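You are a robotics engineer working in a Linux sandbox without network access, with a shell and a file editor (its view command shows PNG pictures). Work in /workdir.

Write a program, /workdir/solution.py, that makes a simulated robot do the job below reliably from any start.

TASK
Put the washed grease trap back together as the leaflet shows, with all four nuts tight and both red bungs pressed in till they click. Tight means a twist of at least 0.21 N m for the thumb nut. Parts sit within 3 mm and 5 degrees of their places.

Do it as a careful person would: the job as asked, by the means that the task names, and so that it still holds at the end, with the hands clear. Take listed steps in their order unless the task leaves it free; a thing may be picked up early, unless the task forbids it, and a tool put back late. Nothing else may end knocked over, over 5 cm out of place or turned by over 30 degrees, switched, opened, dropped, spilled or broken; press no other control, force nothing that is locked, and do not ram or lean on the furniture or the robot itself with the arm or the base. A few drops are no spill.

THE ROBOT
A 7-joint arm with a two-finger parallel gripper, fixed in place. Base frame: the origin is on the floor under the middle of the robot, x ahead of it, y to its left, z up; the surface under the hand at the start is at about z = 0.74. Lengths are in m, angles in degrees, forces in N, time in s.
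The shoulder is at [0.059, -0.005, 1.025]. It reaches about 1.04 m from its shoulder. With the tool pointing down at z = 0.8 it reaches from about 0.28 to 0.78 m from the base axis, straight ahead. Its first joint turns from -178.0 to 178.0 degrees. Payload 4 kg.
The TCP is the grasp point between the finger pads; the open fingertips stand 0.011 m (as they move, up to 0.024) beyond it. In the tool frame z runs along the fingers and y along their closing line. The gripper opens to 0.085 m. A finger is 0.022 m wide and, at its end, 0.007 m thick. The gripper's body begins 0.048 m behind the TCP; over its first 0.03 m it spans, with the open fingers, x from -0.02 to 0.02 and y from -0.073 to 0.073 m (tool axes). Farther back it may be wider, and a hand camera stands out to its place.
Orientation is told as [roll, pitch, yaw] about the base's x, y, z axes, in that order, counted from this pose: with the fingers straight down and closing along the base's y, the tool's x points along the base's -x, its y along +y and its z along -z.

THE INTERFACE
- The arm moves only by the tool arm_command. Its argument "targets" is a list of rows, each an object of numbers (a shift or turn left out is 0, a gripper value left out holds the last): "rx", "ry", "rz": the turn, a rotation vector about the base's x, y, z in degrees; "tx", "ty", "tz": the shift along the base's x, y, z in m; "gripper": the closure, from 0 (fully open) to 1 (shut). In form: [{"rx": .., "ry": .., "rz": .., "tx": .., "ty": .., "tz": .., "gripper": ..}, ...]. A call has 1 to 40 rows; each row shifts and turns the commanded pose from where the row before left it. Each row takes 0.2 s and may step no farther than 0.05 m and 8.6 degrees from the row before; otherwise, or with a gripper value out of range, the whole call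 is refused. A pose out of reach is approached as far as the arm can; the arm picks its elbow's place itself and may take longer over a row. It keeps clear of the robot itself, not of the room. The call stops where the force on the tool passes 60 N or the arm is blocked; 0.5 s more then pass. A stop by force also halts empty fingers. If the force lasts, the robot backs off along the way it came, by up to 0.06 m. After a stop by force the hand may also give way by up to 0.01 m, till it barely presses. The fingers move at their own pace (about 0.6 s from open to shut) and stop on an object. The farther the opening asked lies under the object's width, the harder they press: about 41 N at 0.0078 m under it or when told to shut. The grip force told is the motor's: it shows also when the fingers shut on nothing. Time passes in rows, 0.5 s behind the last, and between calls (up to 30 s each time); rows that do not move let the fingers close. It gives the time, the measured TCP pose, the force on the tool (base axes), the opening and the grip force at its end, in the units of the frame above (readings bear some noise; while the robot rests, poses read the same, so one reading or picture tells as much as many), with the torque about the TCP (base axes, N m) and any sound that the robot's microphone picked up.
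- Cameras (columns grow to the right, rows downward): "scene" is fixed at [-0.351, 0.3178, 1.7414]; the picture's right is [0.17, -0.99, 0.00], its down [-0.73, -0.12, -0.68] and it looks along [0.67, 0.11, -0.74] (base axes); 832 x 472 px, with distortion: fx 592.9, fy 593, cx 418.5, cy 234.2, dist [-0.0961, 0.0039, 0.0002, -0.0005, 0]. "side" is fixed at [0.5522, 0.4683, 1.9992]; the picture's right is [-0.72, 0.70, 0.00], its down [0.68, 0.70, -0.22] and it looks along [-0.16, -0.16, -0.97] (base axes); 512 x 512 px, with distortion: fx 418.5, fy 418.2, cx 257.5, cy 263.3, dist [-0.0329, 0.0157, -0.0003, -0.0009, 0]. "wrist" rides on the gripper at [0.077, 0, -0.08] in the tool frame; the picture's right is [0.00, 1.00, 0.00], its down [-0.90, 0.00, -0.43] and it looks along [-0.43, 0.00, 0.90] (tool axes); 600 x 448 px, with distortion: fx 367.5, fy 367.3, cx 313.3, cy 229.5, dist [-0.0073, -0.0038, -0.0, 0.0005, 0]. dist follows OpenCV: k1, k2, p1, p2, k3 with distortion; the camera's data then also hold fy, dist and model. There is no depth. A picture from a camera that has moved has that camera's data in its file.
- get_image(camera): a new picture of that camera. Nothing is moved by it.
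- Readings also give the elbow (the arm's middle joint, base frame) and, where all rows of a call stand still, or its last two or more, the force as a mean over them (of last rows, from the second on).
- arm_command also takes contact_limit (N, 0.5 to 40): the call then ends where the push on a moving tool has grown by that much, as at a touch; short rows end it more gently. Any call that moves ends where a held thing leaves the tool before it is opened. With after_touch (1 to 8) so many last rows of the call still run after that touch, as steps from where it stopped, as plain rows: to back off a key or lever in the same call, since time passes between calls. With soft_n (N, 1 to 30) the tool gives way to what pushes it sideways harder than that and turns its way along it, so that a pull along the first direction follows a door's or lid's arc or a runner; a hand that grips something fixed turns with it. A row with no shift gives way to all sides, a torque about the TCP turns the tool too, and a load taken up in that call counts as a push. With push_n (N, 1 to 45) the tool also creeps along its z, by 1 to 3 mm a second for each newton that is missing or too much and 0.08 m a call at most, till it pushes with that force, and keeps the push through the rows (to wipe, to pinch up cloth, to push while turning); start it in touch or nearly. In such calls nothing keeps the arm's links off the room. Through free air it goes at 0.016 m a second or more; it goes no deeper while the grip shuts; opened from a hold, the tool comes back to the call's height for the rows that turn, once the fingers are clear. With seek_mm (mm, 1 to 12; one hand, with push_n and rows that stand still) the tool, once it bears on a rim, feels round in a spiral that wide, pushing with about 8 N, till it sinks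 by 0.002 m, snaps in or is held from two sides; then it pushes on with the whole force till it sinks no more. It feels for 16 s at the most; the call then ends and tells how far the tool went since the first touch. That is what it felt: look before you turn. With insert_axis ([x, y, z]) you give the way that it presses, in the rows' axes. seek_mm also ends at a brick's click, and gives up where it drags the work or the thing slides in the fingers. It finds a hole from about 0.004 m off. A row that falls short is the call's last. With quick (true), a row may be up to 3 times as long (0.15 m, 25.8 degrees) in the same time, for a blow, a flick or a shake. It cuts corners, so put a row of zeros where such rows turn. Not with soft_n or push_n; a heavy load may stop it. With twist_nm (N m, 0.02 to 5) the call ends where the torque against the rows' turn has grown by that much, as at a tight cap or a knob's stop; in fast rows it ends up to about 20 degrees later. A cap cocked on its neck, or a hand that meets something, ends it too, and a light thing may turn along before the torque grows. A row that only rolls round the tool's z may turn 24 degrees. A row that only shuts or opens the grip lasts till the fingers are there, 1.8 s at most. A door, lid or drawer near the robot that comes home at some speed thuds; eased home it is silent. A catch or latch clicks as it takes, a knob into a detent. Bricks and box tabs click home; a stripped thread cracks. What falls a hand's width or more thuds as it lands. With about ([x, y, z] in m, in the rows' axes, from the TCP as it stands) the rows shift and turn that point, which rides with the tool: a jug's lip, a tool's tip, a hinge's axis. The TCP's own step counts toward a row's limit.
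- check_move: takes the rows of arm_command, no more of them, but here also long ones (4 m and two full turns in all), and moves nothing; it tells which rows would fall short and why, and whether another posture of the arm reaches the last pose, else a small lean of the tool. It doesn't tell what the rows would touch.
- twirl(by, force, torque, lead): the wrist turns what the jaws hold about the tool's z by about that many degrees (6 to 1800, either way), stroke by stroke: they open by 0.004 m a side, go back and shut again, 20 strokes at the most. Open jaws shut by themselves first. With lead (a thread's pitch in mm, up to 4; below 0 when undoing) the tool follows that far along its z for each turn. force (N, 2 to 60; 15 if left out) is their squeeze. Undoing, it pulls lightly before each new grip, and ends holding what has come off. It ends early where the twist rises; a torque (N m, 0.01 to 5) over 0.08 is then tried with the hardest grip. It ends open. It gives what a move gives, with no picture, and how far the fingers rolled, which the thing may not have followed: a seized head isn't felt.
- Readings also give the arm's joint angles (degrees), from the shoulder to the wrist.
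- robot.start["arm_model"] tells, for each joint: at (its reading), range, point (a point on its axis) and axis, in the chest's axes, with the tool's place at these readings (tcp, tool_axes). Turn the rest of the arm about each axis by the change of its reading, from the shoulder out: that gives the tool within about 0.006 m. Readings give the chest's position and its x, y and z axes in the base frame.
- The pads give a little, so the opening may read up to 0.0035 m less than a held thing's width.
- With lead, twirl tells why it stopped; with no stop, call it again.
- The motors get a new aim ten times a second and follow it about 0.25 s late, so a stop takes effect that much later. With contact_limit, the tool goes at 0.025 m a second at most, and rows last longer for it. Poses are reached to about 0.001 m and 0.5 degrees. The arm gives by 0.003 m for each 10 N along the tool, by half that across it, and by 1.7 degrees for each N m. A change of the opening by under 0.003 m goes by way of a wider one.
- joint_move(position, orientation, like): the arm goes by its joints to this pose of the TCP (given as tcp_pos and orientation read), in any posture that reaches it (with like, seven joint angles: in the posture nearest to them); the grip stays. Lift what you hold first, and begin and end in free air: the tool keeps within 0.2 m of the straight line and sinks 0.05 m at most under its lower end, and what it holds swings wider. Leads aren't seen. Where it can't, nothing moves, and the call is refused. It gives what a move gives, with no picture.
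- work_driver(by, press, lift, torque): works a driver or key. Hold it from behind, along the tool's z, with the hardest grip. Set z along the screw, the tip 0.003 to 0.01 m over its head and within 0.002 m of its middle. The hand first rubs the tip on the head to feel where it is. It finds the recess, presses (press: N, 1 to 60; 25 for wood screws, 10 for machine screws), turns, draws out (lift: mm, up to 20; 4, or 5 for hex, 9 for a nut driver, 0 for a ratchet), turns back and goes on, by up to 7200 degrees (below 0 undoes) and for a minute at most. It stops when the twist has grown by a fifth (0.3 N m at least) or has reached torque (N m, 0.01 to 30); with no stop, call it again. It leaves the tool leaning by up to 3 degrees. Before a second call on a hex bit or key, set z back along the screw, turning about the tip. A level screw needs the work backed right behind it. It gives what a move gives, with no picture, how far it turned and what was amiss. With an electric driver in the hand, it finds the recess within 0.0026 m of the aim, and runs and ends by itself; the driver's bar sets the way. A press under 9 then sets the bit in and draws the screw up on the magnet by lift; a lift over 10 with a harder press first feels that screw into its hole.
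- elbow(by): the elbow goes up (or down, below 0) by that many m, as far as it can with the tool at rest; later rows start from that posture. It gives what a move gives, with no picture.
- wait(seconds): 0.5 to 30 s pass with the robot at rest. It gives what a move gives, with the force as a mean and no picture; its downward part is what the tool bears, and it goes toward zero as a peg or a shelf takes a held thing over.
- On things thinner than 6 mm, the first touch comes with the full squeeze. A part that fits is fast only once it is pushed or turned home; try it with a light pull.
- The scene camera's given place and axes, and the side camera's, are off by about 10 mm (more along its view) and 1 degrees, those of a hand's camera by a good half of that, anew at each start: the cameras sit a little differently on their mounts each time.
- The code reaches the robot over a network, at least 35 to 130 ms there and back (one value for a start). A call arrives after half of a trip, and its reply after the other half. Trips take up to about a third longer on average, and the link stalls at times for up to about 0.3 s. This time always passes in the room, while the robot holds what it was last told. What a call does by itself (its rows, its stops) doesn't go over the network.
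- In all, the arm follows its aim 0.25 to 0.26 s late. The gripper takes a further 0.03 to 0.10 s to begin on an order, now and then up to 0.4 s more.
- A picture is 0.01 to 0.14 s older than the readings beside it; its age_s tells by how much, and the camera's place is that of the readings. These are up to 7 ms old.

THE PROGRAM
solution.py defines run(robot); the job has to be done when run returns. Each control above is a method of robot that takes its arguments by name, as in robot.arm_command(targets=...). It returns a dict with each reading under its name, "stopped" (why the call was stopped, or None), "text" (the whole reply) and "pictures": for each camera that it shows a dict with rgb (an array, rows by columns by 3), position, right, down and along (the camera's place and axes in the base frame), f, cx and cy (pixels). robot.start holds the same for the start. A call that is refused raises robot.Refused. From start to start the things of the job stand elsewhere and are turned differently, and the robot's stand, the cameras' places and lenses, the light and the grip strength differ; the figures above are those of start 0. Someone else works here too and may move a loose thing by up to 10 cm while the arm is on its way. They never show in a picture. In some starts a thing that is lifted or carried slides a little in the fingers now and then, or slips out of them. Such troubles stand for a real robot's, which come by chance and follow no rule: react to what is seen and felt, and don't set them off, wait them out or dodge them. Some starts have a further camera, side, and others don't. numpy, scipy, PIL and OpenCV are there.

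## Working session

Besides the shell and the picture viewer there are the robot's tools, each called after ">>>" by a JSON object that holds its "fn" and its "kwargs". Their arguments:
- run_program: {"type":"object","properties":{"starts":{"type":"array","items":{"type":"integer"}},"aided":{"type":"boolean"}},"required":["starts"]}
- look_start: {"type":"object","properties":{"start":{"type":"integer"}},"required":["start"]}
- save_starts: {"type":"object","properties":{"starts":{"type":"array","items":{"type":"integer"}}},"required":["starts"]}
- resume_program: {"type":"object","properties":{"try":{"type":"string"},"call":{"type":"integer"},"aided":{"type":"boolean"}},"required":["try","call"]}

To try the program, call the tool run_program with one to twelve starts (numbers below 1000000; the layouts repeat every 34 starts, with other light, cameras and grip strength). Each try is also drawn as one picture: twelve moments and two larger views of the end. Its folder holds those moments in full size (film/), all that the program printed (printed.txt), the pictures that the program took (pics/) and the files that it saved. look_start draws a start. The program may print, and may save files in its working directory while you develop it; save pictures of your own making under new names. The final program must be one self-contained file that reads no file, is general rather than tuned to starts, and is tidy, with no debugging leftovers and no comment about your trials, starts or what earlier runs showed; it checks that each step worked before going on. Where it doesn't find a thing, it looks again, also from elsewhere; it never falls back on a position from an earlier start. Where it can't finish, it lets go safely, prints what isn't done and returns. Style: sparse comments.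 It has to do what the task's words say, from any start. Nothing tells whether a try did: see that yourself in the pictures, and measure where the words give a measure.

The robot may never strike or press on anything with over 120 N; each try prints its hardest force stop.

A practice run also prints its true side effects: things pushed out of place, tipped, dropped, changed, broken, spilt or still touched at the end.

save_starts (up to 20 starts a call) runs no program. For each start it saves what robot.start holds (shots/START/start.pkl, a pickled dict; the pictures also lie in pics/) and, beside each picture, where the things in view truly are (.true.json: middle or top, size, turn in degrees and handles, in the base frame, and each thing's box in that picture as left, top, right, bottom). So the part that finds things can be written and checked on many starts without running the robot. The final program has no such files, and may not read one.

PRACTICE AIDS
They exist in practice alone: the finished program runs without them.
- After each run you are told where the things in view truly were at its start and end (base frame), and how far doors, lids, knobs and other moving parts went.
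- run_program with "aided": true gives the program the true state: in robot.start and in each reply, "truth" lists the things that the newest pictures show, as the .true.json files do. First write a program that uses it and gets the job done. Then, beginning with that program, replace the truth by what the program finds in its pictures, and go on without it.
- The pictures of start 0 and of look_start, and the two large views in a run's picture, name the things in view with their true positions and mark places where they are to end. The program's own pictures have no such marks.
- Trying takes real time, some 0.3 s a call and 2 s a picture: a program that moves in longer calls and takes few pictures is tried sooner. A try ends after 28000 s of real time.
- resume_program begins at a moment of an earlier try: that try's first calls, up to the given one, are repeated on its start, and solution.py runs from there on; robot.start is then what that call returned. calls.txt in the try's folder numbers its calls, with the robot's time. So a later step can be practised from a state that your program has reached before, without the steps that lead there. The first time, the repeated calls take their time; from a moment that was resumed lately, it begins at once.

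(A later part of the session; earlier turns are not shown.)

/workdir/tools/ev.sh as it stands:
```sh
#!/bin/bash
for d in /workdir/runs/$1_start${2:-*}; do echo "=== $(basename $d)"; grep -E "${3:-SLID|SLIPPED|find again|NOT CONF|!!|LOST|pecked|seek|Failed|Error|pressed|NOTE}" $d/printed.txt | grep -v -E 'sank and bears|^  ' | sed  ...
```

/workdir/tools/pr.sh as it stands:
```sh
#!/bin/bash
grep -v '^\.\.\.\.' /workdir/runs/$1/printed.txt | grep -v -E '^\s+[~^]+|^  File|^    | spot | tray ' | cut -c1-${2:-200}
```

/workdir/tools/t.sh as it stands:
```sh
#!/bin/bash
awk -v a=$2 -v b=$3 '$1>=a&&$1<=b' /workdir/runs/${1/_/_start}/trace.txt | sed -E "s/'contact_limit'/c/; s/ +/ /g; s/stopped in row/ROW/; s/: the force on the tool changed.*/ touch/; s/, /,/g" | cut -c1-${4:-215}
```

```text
..............................................................................................................................................................................................................................................................................................................................................................................................................................................................................................................................................................................................................................................................................................................................................................................................................................................................................................................................................................................................................................................................................................................................................................................................................................................................................................................................................................................................................................................................................................................................................................................................................................................................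.....................................................................................................................................................................................................................................................................................................................................................................................................................................................................................................................................................................................................................................................................................................................................................................................................................................................................................
703 v213 1396s END left 0 real 1.54e+03 cpu 255

start 18: the program ran to its end; ended at 803 s after 413 calls; force stops 0; side effects: none; picture: runs/028_start18/film.png
truly, at the start (base frame, m): grease trap tank middle [0.503, 0.479, 0.808], turned 50.0 degrees; strainer basket middle [0.565, 0.147, 0.794], turned 117.0 degrees; slotted black baffle middle [0.705, 0.253, 0.795], turned 36.0 degrees; blue weir baffle middle [0.667, 0.225, 0.795], turned 36.0 degrees; orange outlet baffle middle [0.744, 0.281, 0.795], turned 36.0 degrees; enzyme cartridge middle [0.834, 0.18, 0.788], turned 154.0 degrees; white standpipe middle [0.694, -0.044, 0.773], turned -45.0 degrees; grey trap bell middle [0.697, 0.09, 0.777], turned -166.0 degrees; grease trap lid middle [0.258, 0.735, 0.777], turned 33.0 degrees; nylon collar middle [0.38, 0.577, 0.744], turned -154.0 degrees; nylon collar middle [0.355, 0.54, 0.744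], turned 2.0 degrees; nylon collar middle [0.337, 0.166, 0.744], turned 125.0 degrees; nylon collar middle [0.383, 0.209, 0.748], turned -81.0 degrees; thumb nut middle [0.285, 0.517, 0.747], turned 176.0 degrees; thumb nut middle [0.337, 0.235, 0.751], turned -13.0 degrees; thumb nut middle [0.546, 0.337, 0.747], turned 141.0 degrees
truly, at the end (base frame, m): grease trap tank middle [0.503, 0.478, 0.808], turned 50.0 degrees; strainer basket middle [0.565, 0.147, 0.794], turned 117.0 degrees; slotted black baffle middle [0.705, 0.253, 0.795], turned 36.0 degrees; blue weir baffle middle [0.678, 0.21, 0.795], turned 36.0 degrees; orange outlet baffle middle [0.745, 0.28, 0.795], turned 36.0 degrees; enzyme cartridge middle [0.731, 0.262, 0.756], turned -133.0 degrees; white standpipe middle [0.56, 0.548, 0.78], turned -105.0 degrees; grey trap bell middle [0.608, 0.441, 0.767], turned -177.0 degrees; grease trap lid middle [0.504, 0.479, 0.878], turned 50.0 degrees; nylon collar middle [0.393, 0.534, 0.744], turned 176.0 degrees; nylon collar middle [0.355, 0.54, 0.744], turned 2.0 degrees; nylon collar middle [0.337, 0.166, 0.744], turned 125.0 degrees; nylon collar middle [0.455, 0.333, 0.864], turned -75.0 degrees; thumb nut middle [0.454, 0.333, 0.876], turned 44.0 degrees; thumb nut middle [0.337, 0.235, 0.751], turned -13.0 degrees; thumb nut middle [0.544, 0.337, 0.747], turned 142.0 degrees
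................................................................................................................................................................................................................................................................................................................................................................................................................................................................................................................................................................................................................................................................................................................................................................................................................................................................................................................................................................................................................................................................................................................................................................................................................................................................................................................................................................................................................................................................................................................................................................................................................................................................................................................................................................................................................................................................................................................................................................................................................................................................................................................................................................................................................................................................................................................................................................................................................................................................................................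....................................................
413 v107 803s END left 0 real 1.04e+03 cpu 138

start 20: the program ran to its end; ended at 1180 s after 609 calls; force stops 0; side effects: none; picture: runs/028_start20/film.png
truly, at the start (base frame, m): grease trap tank middle [0.506, 0.301, 0.808], turned -45.0 degrees; strainer basket middle [0.596, -0.008, 0.794], turned 115.0 degrees; slotted black baffle middle [0.721, 0.11, 0.795], turned 45.0 degrees; blue weir baffle middle [0.687, 0.076, 0.795], turned 45.0 degrees; orange outlet baffle middle [0.755, 0.144, 0.795], turned 45.0 degrees; enzyme cartridge middle [0.877, -0.039, 0.784], turned 118.0 degrees; white standpipe middle [0.706, 0.265, 0.773], turned 39.0 degrees; grey trap bell middle [0.687, -0.087, 0.777], turned -47.0 degrees; grease trap lid middle [0.272, 0.687, 0.777], turned -36.0 degrees; nylon collar middle [0.337, 0.193, 0.748], turned 127.0 degrees; nylon collar middle [0.248, 0.329, 0.744], turned 0.0 degrees; nylon collar middle [0.424, 0.18, 0.748], turned -117.0 degrees; nylon collar middle [0.367, 0.09, 0.744], turned 120.0 degrees; thumb nut middle [0.359, 0.266, 0.751], turned 39.0 degrees; thumb nut middle [0.406, 0.136, 0.751], turned -101.0 degrees; thumb nut middle [0.41, 0.033, 0.747], turned 90.0 degrees
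truly, at the end (base frame, m): grease trap tank middle [0.505, 0.301, 0.808], turned -45.0 degrees; strainer basket middle [0.596, -0.008, 0.794], turned 115.0 degrees; slotted black baffle middle [0.721, 0.109, 0.795], turned 45.0 degrees; blue weir baffle middle [0.688, 0.076, 0.795], turned 45.0 degrees; orange outlet baffle middle [0.757, 0.136, 0.795], turned 45.0 degrees; enzyme cartridge middle [0.49, 0.316, 0.791], turned 173.0 degrees; white standpipe middle [0.569, 0.238, 0.78], turned -131.0 degrees; grey trap bell middle [0.569, 0.237, 0.812], turned -99.0 degrees; grease trap lid middle [0.506, 0.302, 0.878], turned -45.0 degrees; nylon collar middle [0.337, 0.193, 0.748], turned 127.0 degrees; nylon collar middle [0.365, 0.363, 0.864], turned -53.0 degrees; nylon collar middle [0.424, 0.18, 0.748], turned -117.0 degrees; nylon collar middle [0.367, 0.09, 0.744], turned 120.0 degrees; thumb nut middle [0.359, 0.266, 0.751], turned 39.0 degrees; thumb nut middle [0.365, 0.363, 0.876], turned 120.0 degrees; thumb nut middle [0.41, 0.033, 0.747], turned 90.0 degrees
.......................................................................................................................................................................................................................................................................................................................................................................................................................................................................................................................................................................................................................................................................................................................................................................................................................................................................................................................................................................................................................................................................................................................................................................................................................................................................................................................................................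............................................................................................................................................................................................................................................................................................................................................................................................................................................................................................................................................................................................................................................................................................................................................................................................................................................................................................................................................................................................................................................................................................................................................................................................
609 v171 1180s END left 0 real 1.46e+03 cpu 249

start 27: the program ran to its end; ended at 295 s after 118 calls; force stops 0; side effects: none; picture: runs/028_start27/film.png
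truly, at the start (base frame, m): grease trap tank middle [0.4, 0.477, 0.808], turned -45.0 degrees; strainer basket middle [0.525, 0.192, 0.794], turned 45.0 degrees; slotted black baffle middle [0.615, 0.286, 0.795], turned 45.0 degrees; blue weir baffle middle [0.581, 0.253, 0.795], turned 45.0 degrees; orange outlet baffle middle [0.649, 0.32, 0.795], turned 45.0 degrees; enzyme cartridge middle [0.582, 0.063, 0.788], turned 173.0 degrees; white standpipe middle [0.597, 0.466, 0.773], turned 154.0 degrees; grey trap bell middle [0.707, 0.046, 0.773], turned 95.0 degrees; grease trap lid middle [0.196, 0.782, 0.777], turned 63.0 degrees; nylon collar middle [0.292, 0.212, 0.744], turned -29.0 degrees; nylon collar middle [0.274, 0.415, 0.748], turned 111.0 degrees; nylon collar middle [0.26, 0.25, 0.744], turned 76.0 degrees; nylon collar middle [0.22, 0.296, 0.744], turned 162.0 degrees; thumb nut middle [0.294, 0.306, 0.751], turned -97.0 degrees; thumb nut middle [0.3, 0.371, 0.751], turned -45.0 degrees; thumb nut middle [0.081, 0.47, 0.747], turned 23.0 degrees
truly, at the end (base frame, m): grease trap tank middle [0.4, 0.477, 0.808], turned -45.0 degrees; strainer basket middle [0.525, 0.192, 0.794], turned 45.0 degrees; slotted black baffle middle [0.615, 0.286, 0.795], turned 45.0 degrees; blue weir baffle middle [0.581, 0.253, 0.795], turned 45.0 degrees; orange outlet baffle middle [0.649, 0.32, 0.795], turned 45.0 degrees; enzyme cartridge middle [0.582, 0.063, 0.788], turned 173.0 degrees; white standpipe middle [0.067, 0.536, 0.756], turned -61.0 degrees; grey trap bell middle [0.707, 0.046, 0.773], turned 95.0 degrees; grease trap lid middle [0.196, 0.782, 0.777], turned 63.0 degrees; nylon collar middle [0.292, 0.212, 0.744], turned -29.0 degrees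; nylon collar middle [0.274, 0.415, 0.748], turned 111.0 degrees; nylon collar middle [0.26, 0.25, 0.744], turned 76.0 degrees; nylon collar middle [0.22, 0.296, 0.744], turned 162.0 degrees; thumb nut middle [0.294, 0.306, 0.751], turned -97.0 degrees; thumb nut middle [0.3, 0.371, 0.751], turned -45.0 degrees; thumb nut middle [0.081, 0.47, 0.747], turned 23.0 degrees
..........................................................................................................................................................................................................................................................................................................................................................................................................................................................................................................................................................................................................................................................................................................................................................................................................................................................................................................................................................................................................................................................................................................................................................................................................................................................................................................................................................................................................................................................................................................................................................................................................................................................................................................................................................................................................................................................................................................................................................................................................................................................................................................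...............................................................................................................................................................................................................................................................................................................................................................................................................................................
118 v39 295s END left 5 real 469 cpu 82.4
```

```bash
cd /workdir; for s in 0 1 2 3 4 7; do tools/ev.sh 028 $s 'NOTE|EXC|Error|!! [^h]' | grep -v -E 'on purpose|tight' | sed -E 's/NOTE //; s/ chosen / /; s/ v[0-9]+ [0-9]+s / /' | cut -c1-100 | awk 'NR<=32'; done
```

```text
=== 028_start0
39 DROP standpipe [0.492 -0.056 0.851] 2.81
50 fault the hand cannot get at it None
54 fault the hand cannot get at it None
54 FAILED standpipe: the hand cannot get at it
67 DROP cartridge [0.518 0.058 0.915] 0.5
136 DROP collar [0.409 0.029 0.796] 1.36
174 DROP nut [0.2 0.35 0.859] 0.762
277 DROP bung [0.356 0.255 0.806] 3.11
=== 028_start1
36 DROP standpipe [0.433 -0.384 0.929] 5.25
47 via -90.0 77.6 tilt -10 [20.3 0.000 48] 49.7 [0.426 -0.422 0.764] 79.9
66 via 0.0 22.8 tilt 34 [12.7 0.000 56.6] 49.7 [0.368 0.227 0.755] 89.7
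71 !!  an: row 1 (row 1: joint 4 at its end (1 is at the shoulder); short by 0.007 m and 2.0 degrees
79 via 0.0 27 tilt 34 [13.9 0.000 47.7] 49.7 [0.368 0.227 0.757] 90
134 DROP cartridge [0.474 -0.535 0.837] 6.14
143 via -90.0 76.2 tilt 1 [15.7 0.000 55] 41.6 [0.542 -0.508 0.753] 90.9
179 !!  an: row 31 (row 31: joint 6, 7 at its end (1 is at the shoulder); short by 0.005 m and 3.0 d
180 !!  an: row 1 (row 1: joint 6, 7 at its end (1 is at the shoulder); short by 0.019 m and 0.0 deg
181 !!  an: row 1 (row 1: joint 6, 7 at its end (1 is at the shoulder); short by 0.011 m and 7.0 deg
182 !!  an: row 1 (row 1: joint 6, 7 at its end (1 is at the shoulder); short by 0.018 m and 0.0 deg
183 !!  an: row 1 (row 1: joint 6, 7 at its end (1 is at the shoulder); short by 0.011 m and 7.0 deg
184 !!  an: row 1 (row 1: joint 6, 7 at its end (1 is at the shoulder); short by 0.014 m and 0.0 deg
186 !!  an: row 1 (row 1: joint 6, 7 at its end (1 is at the shoulder); short by 0.019 m and 0.0 deg
187 !!  an: row 1 (row 1: joint 6, 7 at its end (1 is at the shoulder); short by 0.015 m and 7.0 deg
188 !!  an: row 1 (row 1: joint 6, 7 at its end (1 is at the shoulder); short by 0.018 m and 0.0 deg
189 unwound [1.3 14.6 2 70.4 -0.3 95 0.2]
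205 via 0.0 20.3 tilt 31 [15.5 0.000 65.5] 41.6 [0.327 0.482 0.753] 87.4
217 fault there is no clear way <err -1.7 -0.0 1.0 t90>
234 via 0.0 20.7 tilt 32 [15.5 0.000 65.5] 41.6 [0.327 0.483 0.753] 88.4
292 DROP bell [0.323 -0.321 0.88] 9
360 DROP collar [0.373 -0.014 0.826] 1.2
399 DROP nut [0.282 0.219 0.859] 3.54
490 DROP bung [0.385 0.111 0.906] 8.54
502 unwound [3 14.7 5 70.2 -1.4 95.3 1.5]
542 !!  an: row 24 (row 24: joint 6, 7 at its end (1 is at the shoulder); short by 0.02 m and 0.0 de
543 !!  an: row 1 (row 1: joint 6, 7 at its end (1 is at the shoulder); short by 0.018 m and 0.0 deg
544 !!  an: row 1 (row 1: joint 6, 7 at its end (1 is at the shoulder); short by 0.023 m and 0.0 deg
545 !!  an: row 1 (row 1: joint 6, 7 at its end (1 is at the shoulder); short by 0.021 m and 0.0 deg
546 !!  an: row 1 (row 1: joint 6, 7 at its end (1 is at the shoulder); short by 0.023 m and 0.0 deg
547 !!  an: row 1 (row 1: joint 6, 7 at its end (1 is at the shoulder); short by 0.02 m and 0.0 degr
=== 028_start2
36 DROP standpipe [0.484 0.1 0.855] 4.11
106 via 90.0 76.8 tilt 15 [-18.3 0.000 48] 49.7 [0.433 0.128 0.769] 74.6
126 via 0.0 21.4 tilt 42 [11.4 0.000 58.3] 49.7 [0.725 0.021 0.756] 89.8
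186 DROP cartridge [0.662 0.419 0.934] 3.79
195 fault the hand cannot get at it None
203 fault the hand cannot get at it None
203 FAILED cartridge: the hand cannot get at it
215 DROP bell [0.884 0.237 0.953] 0.132
227 fault the hand cannot get at it None
236 fault the hand cannot get at it None
236 FAILED bell: the hand cannot get at it
266 DROP collar [0.184 0.405 0.947] 7.77
321 DROP nut [0.294 0.362 0.804] 8.25
1793 FAILED nut: it is not home
1806 DROP bung [0.369 0.276 0.867] 6.95
1813 gone collar [0.461 0.273 0.754] 0.079
1859 via 0.0 14.7 tilt 21 [0.000 0.000 37.4] 49.3 [0.443 0.284 0.757] 21.2
1882 fault it is taking too long None
1887 fault it is taking too long None
1887 FAILED bung: it is taking too long
=== 028_start3
39 DROP standpipe [0.434 0.078 0.879] 7.72
87 via 90.0 75.6 tilt 2 [-11.2 0.000 49.6] 49.7 [0.396 0.105 0.766] 79.7
106 via 0.0 20.2 tilt 41 [11.4 0.000 58.3] 49.7 [-0.088 0.623 0.755] 88.7
173 DROP cartridge [0.799 0.225 0.937] 0.289
180 via -90.0 79.9 tilt -31 [15.9 0.000 45.1] 41.6 [0.861 0.235 0.752] 90.7
204 via 0.0 22.9 tilt 33 [17.2 0.000 66.6] 41.6 [-0.091 0.625 0.751] 89.5
218 via 0.0 21 tilt 31 [13.1 0.000 63.8] 41.6 [-0.091 0.625 0.753] 86.9
275 DROP bell [0.683 0.102 0.976] 1.1
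284 via -18.0 62.2 tilt 17 [18.1 0.000 29.2] 61.6 [0.662 0.098 0.772] 91
295 via -18.0 57.7 tilt 17 [18.1 0.000 29.2] 61.6 [0.662 0.099 0.774] 90.9
307 via 90.0 92.1 tilt -11 [-17.5 0.000 34.5] 61.6 [0.662 0.100 0.773] 92.9
320 via 90.0 106 tilt -9 [-17.5 0.000 34.5] 61.6 [0.662 0.103 0.772] 91.3
331 via 90.0 104 tilt -9 [-17.5 0.000 34.5] 61.6 [0.662 0.102 0.772] 91.4
345 via -18.0 70.7 tilt 17 [17 0.000 33] 61.6 [0.662 0.103 0.773] 90.9
356 via -18.0 69.5 tilt 17 [17 0.000 33] 61.6 [0.662 0.104 0.774] 91.2
371 fault the hand cannot get at it None
377 fault the hand cannot get at it None
377 FAILED bell: the hand cannot get at it
411 DROP collar [0.251 0.44 0.898] 8.05
453 DROP nut [0.339 0.29 0.841] 0.141
547 DROP bung [0.215 0.32 0.806] 8.48
591 via 90.0 92.6 tilt -54 [-13 0.000 -2.58] 49.3 [0.263 0.306 0.755] 176
614 via 0.0 21.4 tilt 43 [11.4 0.000 25.3] 49.3 [0.208 0.354 0.76] 91.1
=== 028_start4
39 DROP standpipe [0.634 0.271 0.925] 4.39
51 fault the hand cannot get at it None
57 fault the hand cannot get at it None
57 FAILED standpipe: the hand cannot get at it
70 DROP cartridge [0.64 0.247 0.94] 1.25
82 via -180.0 153 tilt 0 [8 0.000 32.3] 41.6 [0.485 0.234 0.787] 180
103 via -180.0 139 tilt -16 [-3.24 0.000 43.7] 41.6 [0.273 0.459 0.784] 180
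123 via -180.0 138 tilt -16 [-3.24 0.000 43.7] 41.6 [0.699 0.401 0.784] 180
143 via -180.0 138 tilt -16 [-3.24 0.000 43.7] 41.6 [0.769 0.332 0.784] 180
164 via -180.0 138 tilt -16 [-3.24 0.000 43.7] 41.6 [0.699 0.403 0.784] 180
186 via -90.0 81 tilt 50 [12.1 0.000 44.9] 41.6 [0.768 0.333 0.783] 180
198 fault it cannot be put in place the way it is held <err 2.0 -1.1 0.5 t180>
209 via -90.0 81 tilt 50 [12.1 0.000 44.9] 41.6 [0.769 0.334 0.784] 180
231 via 0.0 19.4 tilt 33 [13.1 0.000 63.8] 41.6 [0.585 -0.048 0.754] 89.5
236 !!  stopped in row 1: the arm was blocked (forearm on something outside) [0.3 0.2 0.7] 41.5
241 via 0.0 19.5 tilt 33 [13.1 0.000 63.8] 41.6 [0.585 -0.048 0.753] 89.2
244 !!  stopped in row 3: the arm was blocked (forearm on something outside) [-1.51 0.19 0.7] 41.7
250 via 0.0 20.5 tilt 42 [13.9 0.000 67.5] 41.6 [0.585 -0.048 0.752] 89.8
255 !!  stopped in row 1: the arm was blocked (forearm on something outside) [-0.2 0.6 -0.3] 41.5
256 !!  stopped in row 3: the arm was blocked (forearm on something outside) [0.000 1 0.6] 41.5
261 via 0.0 21.4 tilt 36 [15.5 0.000 65.5] 41.6 [0.585 -0.048 0.753] 91.6
266 !!  stopped in row 2: the arm was blocked (forearm on something outside) [-0.2 -0.1 0.4] 41.8
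271 via 0.0 20.6 tilt 42 [13.9 0.000 67.5] 41.6 [0.585 -0.049 0.752] 90.3
274 !!  stopped in row 1: the arm was blocked (forearm on something outside) [-0.4 0.2 -0.6] 41.6
280 via 0.0 19.2 tilt 41 [13.9 0.000 67.5] 41.6 [0.585 -0.048 0.753] 89
287 !!  stopped in row 3: the arm was blocked (hand on something outside) [-3.79 0.85 -0.19] 41.6
357 DROP collar [0.273 0.459 0.897] 8.22
412 DROP nut [0.294 0.15 0.815] 1.16
516 DROP bung [0.282 0.368 0.908] 2.52
523 gone collar [0.213 0.396 0.744] 0.11
=== 028_start7
38 DROP standpipe [0.637 0.047 0.976] 3.14
45 via 0.0 18.8 tilt 40 [9.85 0.000 59.7] 49.7 [0.597 0.014 0.765] 80.1
106 DROP cartridge [0.709 0.224 0.936] 3.7
118 fault the hand cannot get at it None
125 via 90.0 86.8 tilt -21 [-16 0.000 57.8] 41.6 [0.747 0.39 0.753] 86.9
149 via 0.0 18.3 tilt 40 [11.7 0.000 65.5] 41.6 [0.010 0.593 0.753] 88.2
163 via 0.0 19.2 tilt 40 [13.9 0.000 67.5] 41.6 [0.009 0.593 0.753] 88.2
175 via 0.0 18.3 tilt 43 [11.7 0.000 65.5] 41.6 [0.010 0.594 0.754] 90.7
190 via 0.0 18.4 tilt 40 [11.7 0.000 65.5] 41.6 [0.009 0.593 0.753] 88.2
249 DROP bell [0.636 0.173 0.976] 7.56
402 fault it could not be picked up None
546 fault it could not be picked up None
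546 FAILED bell: it could not be picked up
577 DROP collar [0.391 0.24 0.817] 8.81
628 DROP nut [0.39 0.258 0.846] 8.14
734 DROP bung [0.263 0.407 0.907] 0.922
```

```bash
cd /workdir; for s in 9 12 13 18 20 27; do tools/ev.sh 028 $s 'NOTE|EXC|Error|!! [^h]' | grep -v -E 'on purpose|tight' | sed -E 's/NOTE //; s/ chosen / /; s/ v[0-9]+ [0-9]+s / /; s/\(1 is at the shoulder\)//; s/stopped in row [0-9]+: the arm was//' | cut -c1-90 | awk 'NR<=28'; done; grep -h pressed runs/028_*/printed.txt | cut -d' ' -f4- | awk '{print}' | head -30
```

```text
=== 028_start9
38 DROP standpipe [0.834 0.155 0.926] 1.97
45 fault the hand cannot get at it None
49 fault the hand cannot get at it None
49 FAILED standpipe: the hand cannot get at it
62 DROP cartridge [0.795 -0.001 0.937] 5.42
69 fault the hand cannot get at it None
74 fault the hand cannot get at it None
74 FAILED cartridge: the hand cannot get at it
108 DROP collar [0.384 0.163 0.81] 5.03
165 DROP nut [0.17 0.429 0.819] 0.100
279 DROP bung [0.367 0.286 0.858] 1.22
=== 028_start12
38 DROP standpipe [0.744 0.44 0.889] 8.5
45 via 0.0 22.8 tilt -51 [-7.28 0.000 56.7] 49.7 [0.835 0.433 0.756] 89.4
58 via 0.0 22.6 tilt -50 [-9.85 0.000 59.7] 49.7 [0.835 0.433 0.756] 89.8
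114 DROP cartridge [0.503 0.136 0.866] 4.78
121 fault the hand cannot get at it None
126 via 0.0 42.9 tilt 32 [12.7 0.000 73.2] 30.6 [0.558 0.18 0.757] 87.8
134 !!  an: row 4 (row 4: joint 6 at its end ; short by 0.019 m and 1.0 degrees) [0.8 0.1 
138 via 0.0 49.2 tilt 32 [16.6 0.000 71] 30.6 [0.558 0.181 0.756] 87.9
138 fault there is no clear way None
138 FAILED cartridge: there is no clear way
150 DROP bell [0.596 0.192 0.977] 8.62
157 gone cartridge [0.514 0.184 0.755] 0.021
159 via -90.0 80.4 tilt 11 [6.65 0.000 19.8] 72.6 [0.709 0.231 0.772] 133
182 via 0.0 16.9 tilt 57 [6.27 0.000 34] 72.6 [0.615 0.056 0.769] 89.5
189 !!   blocked (upper arm on something outside) [-0.3 0.8 -0.5] 72.9
192 !!   blocked (upper arm on something outside) [0.3 0.5 -1.2] 56.1
193 fault it is stuck <err 0.6 0.5 -0.7 t90>
196 !!   blocked (upper arm on something outside) [0.4 0.7 -0.6] 60
198 !!   blocked (upper arm on something outside) [0.1 0.1 0.7] 84.6
199 !!   blocked (upper arm on something outside) [-1.2 -0.2 0.5] 84.6
200 !!   blocked (upper arm on something outside) [-1.1 0.5 -0.3] 84.6
201 !!   blocked (upper arm on something outside) [0.6 -0.5 0.1] 84.6
202 !!   blocked (upper arm on something outside) [-1 0.6 -0.1] 84.6
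203 !!   blocked (upper arm on something outside) [0.000 -0.2 -0.1] 84.6
205 !!   blocked (upper arm on something outside) [0.6 1 -1] 84.6
206 !!   blocked (upper arm on something outside) [0.5 0.4 -0.3] 84.6
207 !!   blocked (hand on something outside) [-0.2 0.000 0.000] 84.6
=== 028_start13
38 DROP standpipe [0.565 0.221 0.927] 2.33
45 via -90.0 78.6 tilt 0 [11.3 0.000 48] 49.7 [0.527 0.257 0.755] 89.8
66 via 0.0 21.4 tilt 41 [11.4 0.000 58.3] 49.7 [0.136 0.45 0.756] 89.3
78 via 0.0 21.4 tilt 41 [11.4 0.000 58.3] 49.7 [0.136 0.45 0.756] 89.5
89 via 0.0 21.3 tilt 33 [9.39 0.000 54.3] 49.7 [0.136 0.45 0.757] 89.4
99 via 0.0 21.5 tilt 41 [11.4 0.000 58.3] 49.7 [0.136 0.45 0.757] 89.2
111 via 0.0 20.2 tilt 42 [8.42 0.000 55.6] 49.7 [0.136 0.45 0.756] 89.5
122 via 0.0 20.2 tilt 41 [8.42 0.000 55.6] 49.7 [0.136 0.45 0.757] 89.5
133 via 0.0 21.3 tilt 33 [9.39 0.000 54.3] 49.7 [0.136 0.45 0.756] 89.2
143 via 0.0 21.4 tilt 42 [11.4 0.000 58.3] 49.7 [0.136 0.45 0.756] 89.8
155 via 0.0 21.4 tilt 41 [11.4 0.000 58.3] 49.7 [0.136 0.45 0.756] 89.4
166 fault it could not be picked up None
170 via 0.0 21.4 tilt 41 [11.4 0.000 58.3] 49.7 [0.136 0.45 0.755] 89.5
181 via 0.0 21.3 tilt 33 [9.39 0.000 54.3] 49.7 [0.136 0.45 0.756] 89.4
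191 via 0.0 21.4 tilt 42 [11.4 0.000 58.3] 49.7 [0.136 0.45 0.756] 89.8
203 via 0.0 20.2 tilt 41 [8.42 0.000 55.6] 49.7 [0.136 0.45 0.757] 89.2
214 via 0.0 21.4 tilt 41 [11.4 0.000 58.3] 49.7 [0.136 0.45 0.757] 89.3
225 via 0.0 21.4 tilt 41 [11.4 0.000 58.3] 49.7 [0.136 0.45 0.756] 89.5
236 via 0.0 20.2 tilt 41 [8.42 0.000 55.6] 49.7 [0.136 0.45 0.757] 89.3
247 via 0.0 21.4 tilt 41 [11.4 0.000 58.3] 49.7 [0.136 0.45 0.756] 89.5
258 via 0.0 21.4 tilt 41 [11.4 0.000 58.3] 49.7 [0.136 0.45 0.757] 89.3
269 via 0.0 20.2 tilt 41 [8.42 0.000 55.6] 49.7 [0.136 0.45 0.757] 89.2
280 fault it could not be picked up None
280 FAILED standpipe: it could not be picked up
292 DROP cartridge [0.654 0.362 0.887] 1.7
304 via -90.0 79.5 tilt -23 [14.4 0.000 48.6] 41.6 [0.684 0.475 0.753] 91.3
327 via 0.0 22.3 tilt 33 [15.5 0.000 65.5] 41.6 [0.037 0.565 0.751] 89.3
=== 028_start18
36 DROP standpipe [0.661 0.098 0.925] 2.66
50 via 0.0 49.4 tilt 35 [19.7 0.000 51.6] 49.7 [0.568 0.065 0.76] 88.8
109 DROP cartridge [0.776 0.227 0.94] 5.18
118 fault the hand cannot get at it None
124 fault the hand cannot get at it None
124 FAILED cartridge: the hand cannot get at it
137 DROP bell [0.649 0.249 0.93] 5.51
150 fault the hand cannot get at it None
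159 fault the hand cannot get at it None
159 FAILED bell: the hand cannot get at it
194 DROP collar [0.393 0.532 0.897] 1.43
235 DROP nut [0.285 0.515 0.851] 6.23
339 DROP bung [0.312 0.321 0.907] 2.12
=== 028_start20
44 DROP standpipe [0.683 0.257 0.952] 4.09
54 via -90.0 114 tilt 0 [20.3 0.000 56] 49.7 [0.7 0.268 0.757] 89.6
66 fault there is no clear way <err 0.8 -0.1 2.3 t90>
113 DROP cartridge [0.876 -0.039 0.935] 3.31
120 via -90.0 77.1 tilt -16 [15.1 0.000 50.7] 41.6 [0.778 -0.123 0.753] 90.3
144 via 0.0 19.5 tilt 31 [13.1 0.000 63.8] 41.6 [0.075 0.447 0.753] 87.1
161 via 0.0 19.5 tilt 32 [13.1 0.000 63.8] 41.6 [0.076 0.447 0.754] 88.3
177 via 0.0 19.5 tilt 34 [13.1 0.000 63.8] 41.6 [0.076 0.447 0.753] 89.6
195 via 0.0 19.5 tilt 30 [13.1 0.000 63.8] 41.6 [0.076 0.447 0.753] 86.4
213 via 0.0 19.5 tilt 33 [13.1 0.000 63.8] 41.6 [0.076 0.447 0.754] 88.7
227 via 0.0 19.5 tilt 33 [13.1 0.000 63.8] 41.6 [0.076 0.447 0.753] 89.1
243 via 0.0 19.5 tilt 33 [13.1 0.000 63.8] 41.6 [0.076 0.447 0.753] 89.2
311 DROP bell [0.688 -0.086 0.831] 4.6
392 DROP collar [0.256 0.332 0.86] 7.32
434 DROP nut [0.404 0.135 0.834] 3.31
537 DROP bung [0.493 0.071 0.858] 7.7
=== 028_start27
38 DROP standpipe [0.597 0.466 0.89] 3.44
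53 via -90.0 77.4 tilt -17 [11.2 0.000 46.4] 49.7 [0.508 0.62 0.761] 80.9
71 !!  an: row 6 (row 6: the arm would meet the robot's body; short by 0.006 m and 2.0 deg
73 unwound [47.6 14.6 3.7 70.4 -0.7 95 1.1]
74 !!  an: row 15 (row 15: the arm would meet the robot's body; short by 0.012 m and 1.0 d
76 unwound [48.8 14.7 5.8 70.3 -1.6 95.1 1.4]
77 !!  an: row 15 (row 15: the arm would meet the robot's body; short by 0.012 m and 1.0 d
78 !!  an: row 3 (row 3: the arm would meet the robot's body; short by 0.025 m and 0.0 deg
80 !!  an: row 3 (row 3: the arm would meet the robot's body; short by 0.016 m and 0.0 deg
81 unwound [48.9 14.7 5.8 70.2 -1.5 95.3 1.4]
85 via 0.0 19.6 tilt 42 [8.42 0.000 55.6] 49.7 [0.068 0.536 0.756] 89.8
99 via 0.0 19.7 tilt 42 [8.42 0.000 55.6] 49.7 [0.068 0.536 0.757] 89.7
112 via 0.0 20.8 tilt 42 [11.4 0.000 58.3] 49.7 [0.068 0.536 0.757] 90
118 fault it is nowhere to be seen None
118 fault it is nowhere to be seen None
118 FAILED standpipe: it is nowhere to be seen
118 fault there is no clear way None
118 fault it is nowhere to be seen None
118 FAILED cartridge: it is nowhere to be seen
118 fault there is no clear way None
118 fault it is nowhere to be seen None
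118 FAILED lid: it is nowhere to be seen
pressed heard: snap [-0.906 -1.33 -1.85] [-2.6 -2.3 13.2]
pressed heard: snap [0.348 0.418 -2.15] [-1.3 0.8 11.9]
pressed heard: snap [0.813 0.059 -2.34] [-0.1 0.7 11.8]
pressed heard: snap [0.013 0.074 -2.66] [-1.2 -4.5 13.6]
pressed heard: snap [2.43 3.38 -1.42] [0.000 0.5 10.5]
pressed heard: snap [0.28 -0.24 -2.15] [-2.6 -3 12.4]
pressed heard: snap [0.462 0.196 -2.43] [0.1 0.8 9.9]
pressed heard: snap [-0.942 0.902 -2.55] [-5.2 -6.1 23.5]
pressed heard: snap [-0.079 -0.222 -1.63] [-1.6 -1.2 12.4]
pressed heard: snap [-0.155 0.592 -1.48] [-1.5 0.1 10.2]
pressed heard: snap [0.438 0.071 -1.98] [-2 -2.1 15.7]
pressed heard: snap [-1.01 -0.037 -2.44] [0.5 0.1 11]
pressed heard: snap [-0.28 -0.592 -1.84] [-0.1 0.4 10.2]
pressed heard: snap [1.05 0.142 -2.01] [0.3 -0.6 10]
pressed heard: snap [-0.53 -0.92 -2.66] [-4 -6.6 16.6]
pressed heard: snap [-0.121 0.115 -2.06] [-0.8 -0.2 9.9]
pressed heard: snap [-0.661 1.29 -2.26] [-2.4 -0.9 11.3]
pressed heard: snap [0.943 -0.073 -1.62] [-0.1 -0.2 10.9]
pressed heard: snap [0.168 0.029 -2.32] [-3.4 -1.3 12.3]
```

View /workdir/runs/028_start12/film.png

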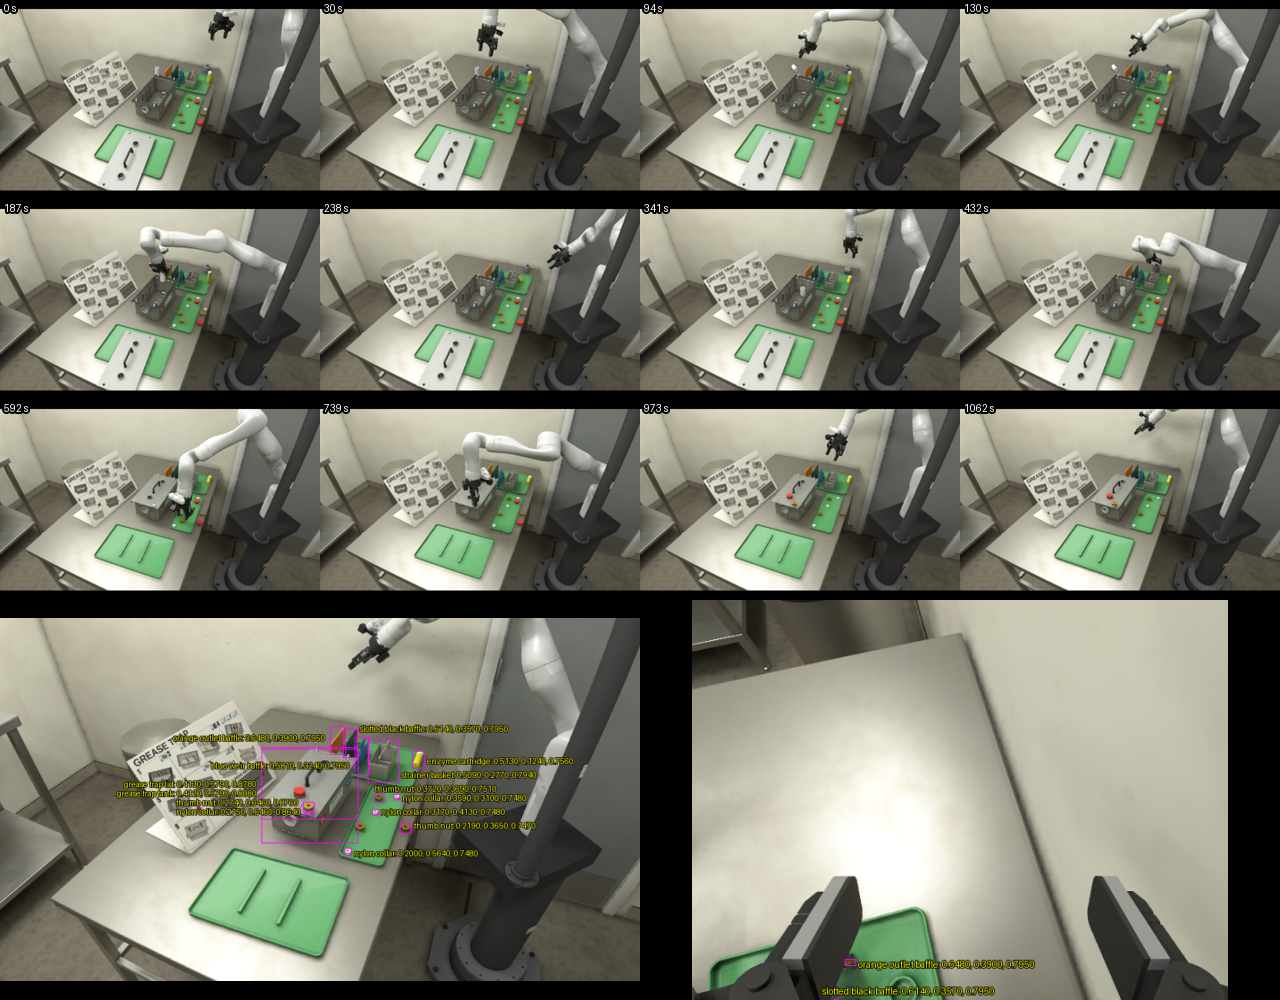

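```bash
cd /workdir; tools/pr.sh 028_start2 150 | awk '$1>=280 && $1<=420' | grep -v -E 'likeliest|refine' | awk 'NR<=48'
```

```text
288 v108 615s grip 17.6 18.1 33 <err -0.5 -0.2 -0.7 t0>
292 v109 625s in hand [-0.162 0.228 -0.017] 0.304 0.569 0.569 <err -0.6 0.0 -0.4 t0>
292 v109 625s track [0.49 0.489] 0.863 0.662 0.482
292 v109 625s mark [-1.34 -0.376 0.000] 0.494
299 v110 634s in hand [-0.193 0.119 0.027] 0.201 0.723 0.723 <err -0.1 -0.6 -0.6 t0>
299 v110 634s caught at 15.1 15.1 [0.7 0.2 0.3] <err -0.1 -0.6 -0.6 t0>
301 v111 636s in hand [-0.091 0.093 0.004] 0.2 0.713 0.713 <err -0.9 -0.4 -0.6 t1>
301 v111 636s caught at 15.1 15.1 [-0.2 0.000 0.3] <err -0.9 -0.4 -0.6 t1>
302 v111 640s !!  stopped in row 3: it sank and bears again, or is held from two sides; the commanded pose is now the measured one [-1.24 -1.5 4.34] 1
304 v111 642s seek [0.696 0.561 1.1] [0.13 0.060 -0.070] <err -0.7 -0.8 -1.6 t0>
305 v111 643s seated -0.903 [-0.2 -1.2 3.2] <err -0.2 -0.7 -1.6 t0>
308 v112 645s track [0.405 0.601] 0.767 0.847 0.429
308 v112 645s CHECK collar [0.875 0.782 0.299] 0.000 0.521 <err -0.5 -0.5 0.6 t0>
308 v112 645s ===== nut
308 v112 645s chosen 18.1 tilt -24 [5.95 0.000 27.8] 45.5 [0.297 0.36 0.751] 0.000
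317 v116 677s grip 28.3 18.9 41 <err -0.6 -0.3 -0.7 t0>
321 v116 682s NOTE DROP nut [0.294 0.362 0.804] 8.25
322 v116 683s NOTE fault dropped on purpose <err -4.1 -8.6 52.6 t0>
324 v116 686s find again nut
328 v118 692s examine [0.298 0.371 0.752]
330 v119 694s chosen 17.7 tilt -24 [5.95 0.000 27.8] 45.5 [0.298 0.371 0.752] 0.000
338 v123 724s grip 27.4 18.7 38 <err -0.4 -0.6 0.3 t0>
342 v124 732s in hand [-0.129 -0.019 -0.009] 0.005 0.698 0.698 <err 0.0 0.1 -0.0 t0>
342 v124 732s track [0.051 0.594] 1.09 0.606 0.532
342 v124 732s mark [-0.129 0.401 0.000] 0.629
344 v124 736s nut touch [-0.156 -2.36 7.52] 120 <err -0.4 0.1 0.8 t0>
347 v124 742s pull [0.16 6.08 -2.01] 0.000 <err -0.7 0.2 0.4 t0>
352 v125 751s centre [0.353 -0.126 0.000] 0.708 <err -0.4 0.1 0.4 t0>
356 v125 759s stroke 0.14 120 False [2.6 -1.2 1.1] 27.4 7.09 <err -0.4 0.1 1.4 t0>
360 v125 769s stroke 0.14 120 False [0.7 2.6 0.1] 27 6.67 <err -0.4 0.1 0.9 t0>
364 v125 779s stroke 0.14 120 False [-2 1.3 0.000] 27.3 6.26 <err -0.4 0.1 0.5 t0>
368 v125 789s stroke 0.14 120 False [2.3 2.6 -0.1] 27.2 5.84 <err -0.4 0.1 1.1 t0>
372 v125 799s stroke 0.14 120 False [0.3 -1.3 1.2] 27.3 5.42 <err -0.4 0.1 0.7 t0>
376 v125 809s stroke 0.14 120 False [-0.6 0.5 0.5] 27.5 5.01 <err -0.4 0.1 1.3 t0>
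380 v125 819s stroke 0.14 120 False [-2.3 -0.4 0.1] 27.3 4.59 <err -0.4 0.1 0.9 t0>
384 v125 828s stroke 0.14 120 False [-0.2 0.4 -1.1] 27.2 4.17 <err -0.4 0.1 1.4 t0>
388 v125 839s stroke 0.14 120 False [-0.6 0.6 2.3] 27.6 3.76 <err -0.4 0.1 1.0 t0>
392 v125 850s stroke 0.14 120 False [0.2 0.3 0.2] 27.2 3.34 <err -0.4 0.1 0.6 t0>
396 v125 860s stroke 0.14 120 False [-2.5 1.2 1.2] 27.4 2.92 <err -0.4 0.1 1.2 t0>
400 v125 870s stroke 0.14 120 False [-1.6 0.7 0.6] 27.4 2.51 <err -0.4 0.1 0.8 t0>
404 v125 880s stroke 0.14 120 False [0.000 0.3 0.3] 26.8 2.09 <err -0.4 0.1 1.4 t0>
408 v125 890s stroke 0.14 120 False [-1.9 -3.7 0.000] 27.2 1.67 <err -0.4 0.1 0.9 t0>
411 v126 897s centre [-0.326 -0.607 0.000] 0.698 <err -0.7 -0.5 0.5 t0>
416 v126 905s stroke 0.14 120 False [-1 0.3 1.1] 26.9 1.26 <err -0.7 -0.5 0.5 t0>
420 v126 914s stroke 0.18 55.2 True [1.6 -2.8 1.1] 27.2 0.841 <err -0.7 -0.5 1.1 t0>
```

```bash
cd /workdir; tools/pr.sh 028_start2 130 | awk '$1>420 && $1<=640' | grep -v -E 'likeliest|refine|centre' | cut -d' ' -f1,4- | awk 'NR<=42'; grep -h 'NOTE tight' runs/028_*/printed.txt | cut -d' ' -f5- | tr '\n' ';'; for d in runs/028_*; do grep -h ' grip ' $d/printed.txt | awk '{s+=$6;n++} END{printf "%.0f ", s/n}'; done
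```

```text
424 stroke 0.3 60 False [0.000 0.3 0.3] 27.6 0.65 <err -0.7 -0.5 0.9 t0>
428 stroke 0.26 60 False [2.6 0.4 -0.6] 27.5 0.441 <err -0.7 -0.5 0.7 t0>
432 stroke 0.235 60 False [-0.8 2.5 0.3] 27.6 0.233 <err -0.7 -0.5 0.5 t0>
436 stroke 0.22 60 False [-2.2 1.5 -0.6] 27.5 0.025 <err -0.7 -0.5 0.3 t0>
440 stroke 0.18 89.1 True [0.8 1.7 0.8] 27.6 0.000 <err -0.7 -0.5 0.3 t0>
444 stroke 0.3 60 False [2.6 -0.1 0.6] 27.6 0.000 <err -0.7 -0.5 0.3 t0>
448 stroke 0.26 59.7 True [0.2 -0.6 0.6] 27.6 0.000 <err -0.7 -0.5 0.3 t0>
452 stroke 0.26 60 False [-0.8 1.1 -0.4] 27.5 0.000 <err -0.7 -0.5 0.3 t0>
456 stroke 0.235 60 False [2.4 -1 0.1] 27.2 0.000 <err -0.7 -0.5 0.3 t0>
460 stroke 0.22 60 False [0.4 1.3 -0.2] 27 0.000 <err -0.7 -0.5 0.3 t0>
464 stroke 0.18 90.7 True [1.6 0.4 0.2] 27.8 0.000 <err -0.7 -0.5 0.3 t0>
468 stroke 0.3 60 False [-0.8 2 -1.5] 27.5 0.000 <err -0.7 -0.5 0.3 t0>
472 stroke 0.26 60 False [-1.8 -0.6 -0.4] 27 0.000 <err -0.7 -0.5 0.3 t0>
476 stroke 0.235 60 False [4.2 1.8 -0.7] 26.9 0.000 <err -0.7 -0.5 0.3 t0>
482 stroke 0.22 60 False [0.5 2 0.1] 27.1 0.000 <err -0.6 -0.7 0.3 t0>
486 stroke 0.18 120 False [0.4 2.8 0.000] 27.2 0.000 <err -0.6 -0.7 0.3 t0>
490 stroke 0.18 120 True [0.9 0.2 0.5] 27.3 0.000 <err -0.6 -0.7 0.3 t0>
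494 stroke 0.3 60 False [4.5 2.1 -0.2] 27.1 0.000 <err -0.6 0.3 0.3 t0>
504 stroke 0.26 60 False [1.4 -0.6 0.6] 27.2 0.000 <err -0.5 0.0 0.3 t0>
508 stroke 0.235 60 False [0.6 1.7 -0.2] 27 0.000 <err -0.5 0.0 0.3 t0>
512 stroke 0.22 60 False [-1.7 0.000 0.000] 27 0.000 <err -0.5 0.0 0.3 t0>
516 stroke 0.18 0.563 True [1.2 0.6 0.3] 27.2 0.000 <err -0.5 0.0 0.3 t0>
520 stroke 0.3 60 False [2.3 1.4 -0.6] 27.1 0.000 <err -0.5 0.0 0.3 t0>
524 stroke 0.26 60 False [1.7 1.8 -0.4] 26.9 0.000 <err -0.5 0.0 0.3 t0>
528 stroke 0.235 0.745 True [1 -0.3 -0.7] 27.4 0.000 <err -0.5 0.0 0.3 t0>
532 stroke 0.235 60 False [-2.5 1.3 0.000] 27.3 0.000 <err -0.5 0.0 0.3 t0>
536 stroke 0.22 1.09 True [2.3 1.1 -0.7] 27.1 0.000 <err -0.5 0.0 0.3 t0>
540 stroke 0.22 60 False [1.9 1.2 0.000] 27.2 0.000 <err -0.5 0.0 0.3 t0>
544 stroke 0.18 120 False [-1.8 -2.6 2.5] 26.9 0.000 <err -0.5 0.0 0.3 t0>
548 stroke 0.18 1.76 True [0.9 0.8 0.2] 27.2 0.000 <err -0.5 0.0 0.3 t0>
552 stroke 0.3 60 False [1.8 1.5 -2.4] 27 0.000 <err -0.5 0.0 0.3 t0>
556 stroke 0.26 60 False [3.9 1.2 -0.4] 26.7 0.000 <err -0.5 0.0 0.3 t0>
566 stroke 0.235 60 False [-0.6 -3 0.5] 26.7 0.000 <err -0.5 -0.4 0.3 t0>
570 stroke 0.22 0.988 True [1.1 0.1 1] 27 0.000 <err -0.5 -0.4 0.3 t0>
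574 stroke 0.22 60 False [-1.9 -0.9 0.7] 27 0.000 <err -0.5 -0.4 0.3 t0>
578 stroke 0.18 1.33 True [0.1 0.5 -0.4] 27 0.000 <err -0.5 -0.4 0.3 t0>
582 stroke 0.3 60 False [-2.6 0.5 -0.1] 26.7 0.000 <err -0.5 -0.4 0.3 t0>
586 stroke 0.26 60 False [-2.3 0.1 0.1] 27 0.000 <err -0.5 -0.4 0.3 t0>
590 stroke 0.235 60 False [-1.3 0.1 1.7] 27.2 0.000 <err -0.5 -0.4 0.3 t0>
594 stroke 0.22 60 False [0.000 0.8 0.3] 27 0.000 <err -0.5 -0.4 0.3 t0>
598 stroke 0.18 1.35 True [1 1.3 1.8] 27.3 0.000 <err -0.5 -0.4 0.3 t0>
602 stroke 0.3 60 False [-2.7 0.5 -0.8] 27.3 0.000 <err -0.5 -0.4 0.3 t0>
tight 0.3 1.85e+03;tight 0.3 1.86e+03;tight 0.3 1.84e+03;tight 0.3 1.89e+03;tight 0.235 1950;tight 0.235 1950;tight 0.3 1.83e+03;tight 0.235 1950;tight 0.26 1950;tight 0.26 1.86e+03;37 24 35 22 19 20 19 27 34 18 20 19 
```

```bash
cd /workdir; tools/t.sh 028_2 417 445 | cut -c1-210 | grep twist
```

```text
420 914.3 n15 {'twist_nm': 0.18} p[0.6447,0.4862,0.8968] miss[ 1. -6.5 0.5] [-0.2 -0.1 64.8] F[ 1.6 -2.8 1.1] T[0.09,0.0,-0.02] g27.2/23 j[36 53 -5 55 2 48 8] ROW 9: the torque grew by the amount asked; the com
424 922.3 n10 {'twist_nm': 0.3} p[0.6451,0.4871,0.8965] miss[0.5 1.1 0.2] [-0.1 -0.2 0.4] F[0. 0.3 0.3] T[-0.06,-0.07,0.14] g27.6/19 j[38 53 -3 55 2 47 2] 
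428 930.1 n10 {'twist_nm': 0.26} p[0.6457,0.4876,0.8963] miss[ 0.9 0.9 -0. ] [ 0.2 -0.2 0.6] F[ 2.6 0.4 -0.6] T[-0.01,-0.09,0.18] g27.5/18 j[38 53 -4 55 3 47 2] 
432 938.7 n10 {'twist_nm': 0.235} p[0.6446,0.4867,0.8957] miss[-0.3 0.5 -0.1] [ 0.1 -0.3 0.5] F[-0.8 2.5 0.3] T[0.0,-0.07,0.21] g27.6/22 j[37 53 -4 56 3 47 2] 
436 946.9 n10 {'twist_nm': 0.22} p[0.6456,0.4869,0.8956] miss[ 0.4 0.2 -0.2] [0.1 0. 0.3] F[-2.2 1.5 -0.6] T[0.0,-0.08,0.21] g27.5/18 j[37 53 -5 55 4 48 2] 
440 956.4 n15 {'twist_nm': 0.18} p[0.6443,0.4895,0.8956] miss[ 0.5 -2.8 0.1] [-0.1 -0.1 30.9] F[0.8 1.7 0.8] T[-0.02,-0.02,0.02] g27.6/22 j[ 49 56 11 50 4 54 -33] ROW 13: the torque grew by the amount asked; th
444 964.9 n10 {'twist_nm': 0.3} p[0.6455,0.4869,0.8953] miss[ 0.8 -0.5 -0.6] [-0.1 0.1 0. ] F[ 2.6 -0.1 0.6] T[-0.07,-0.11,0.18] g27.6/19 j[37 54 -5 55 4 48 1] 
```

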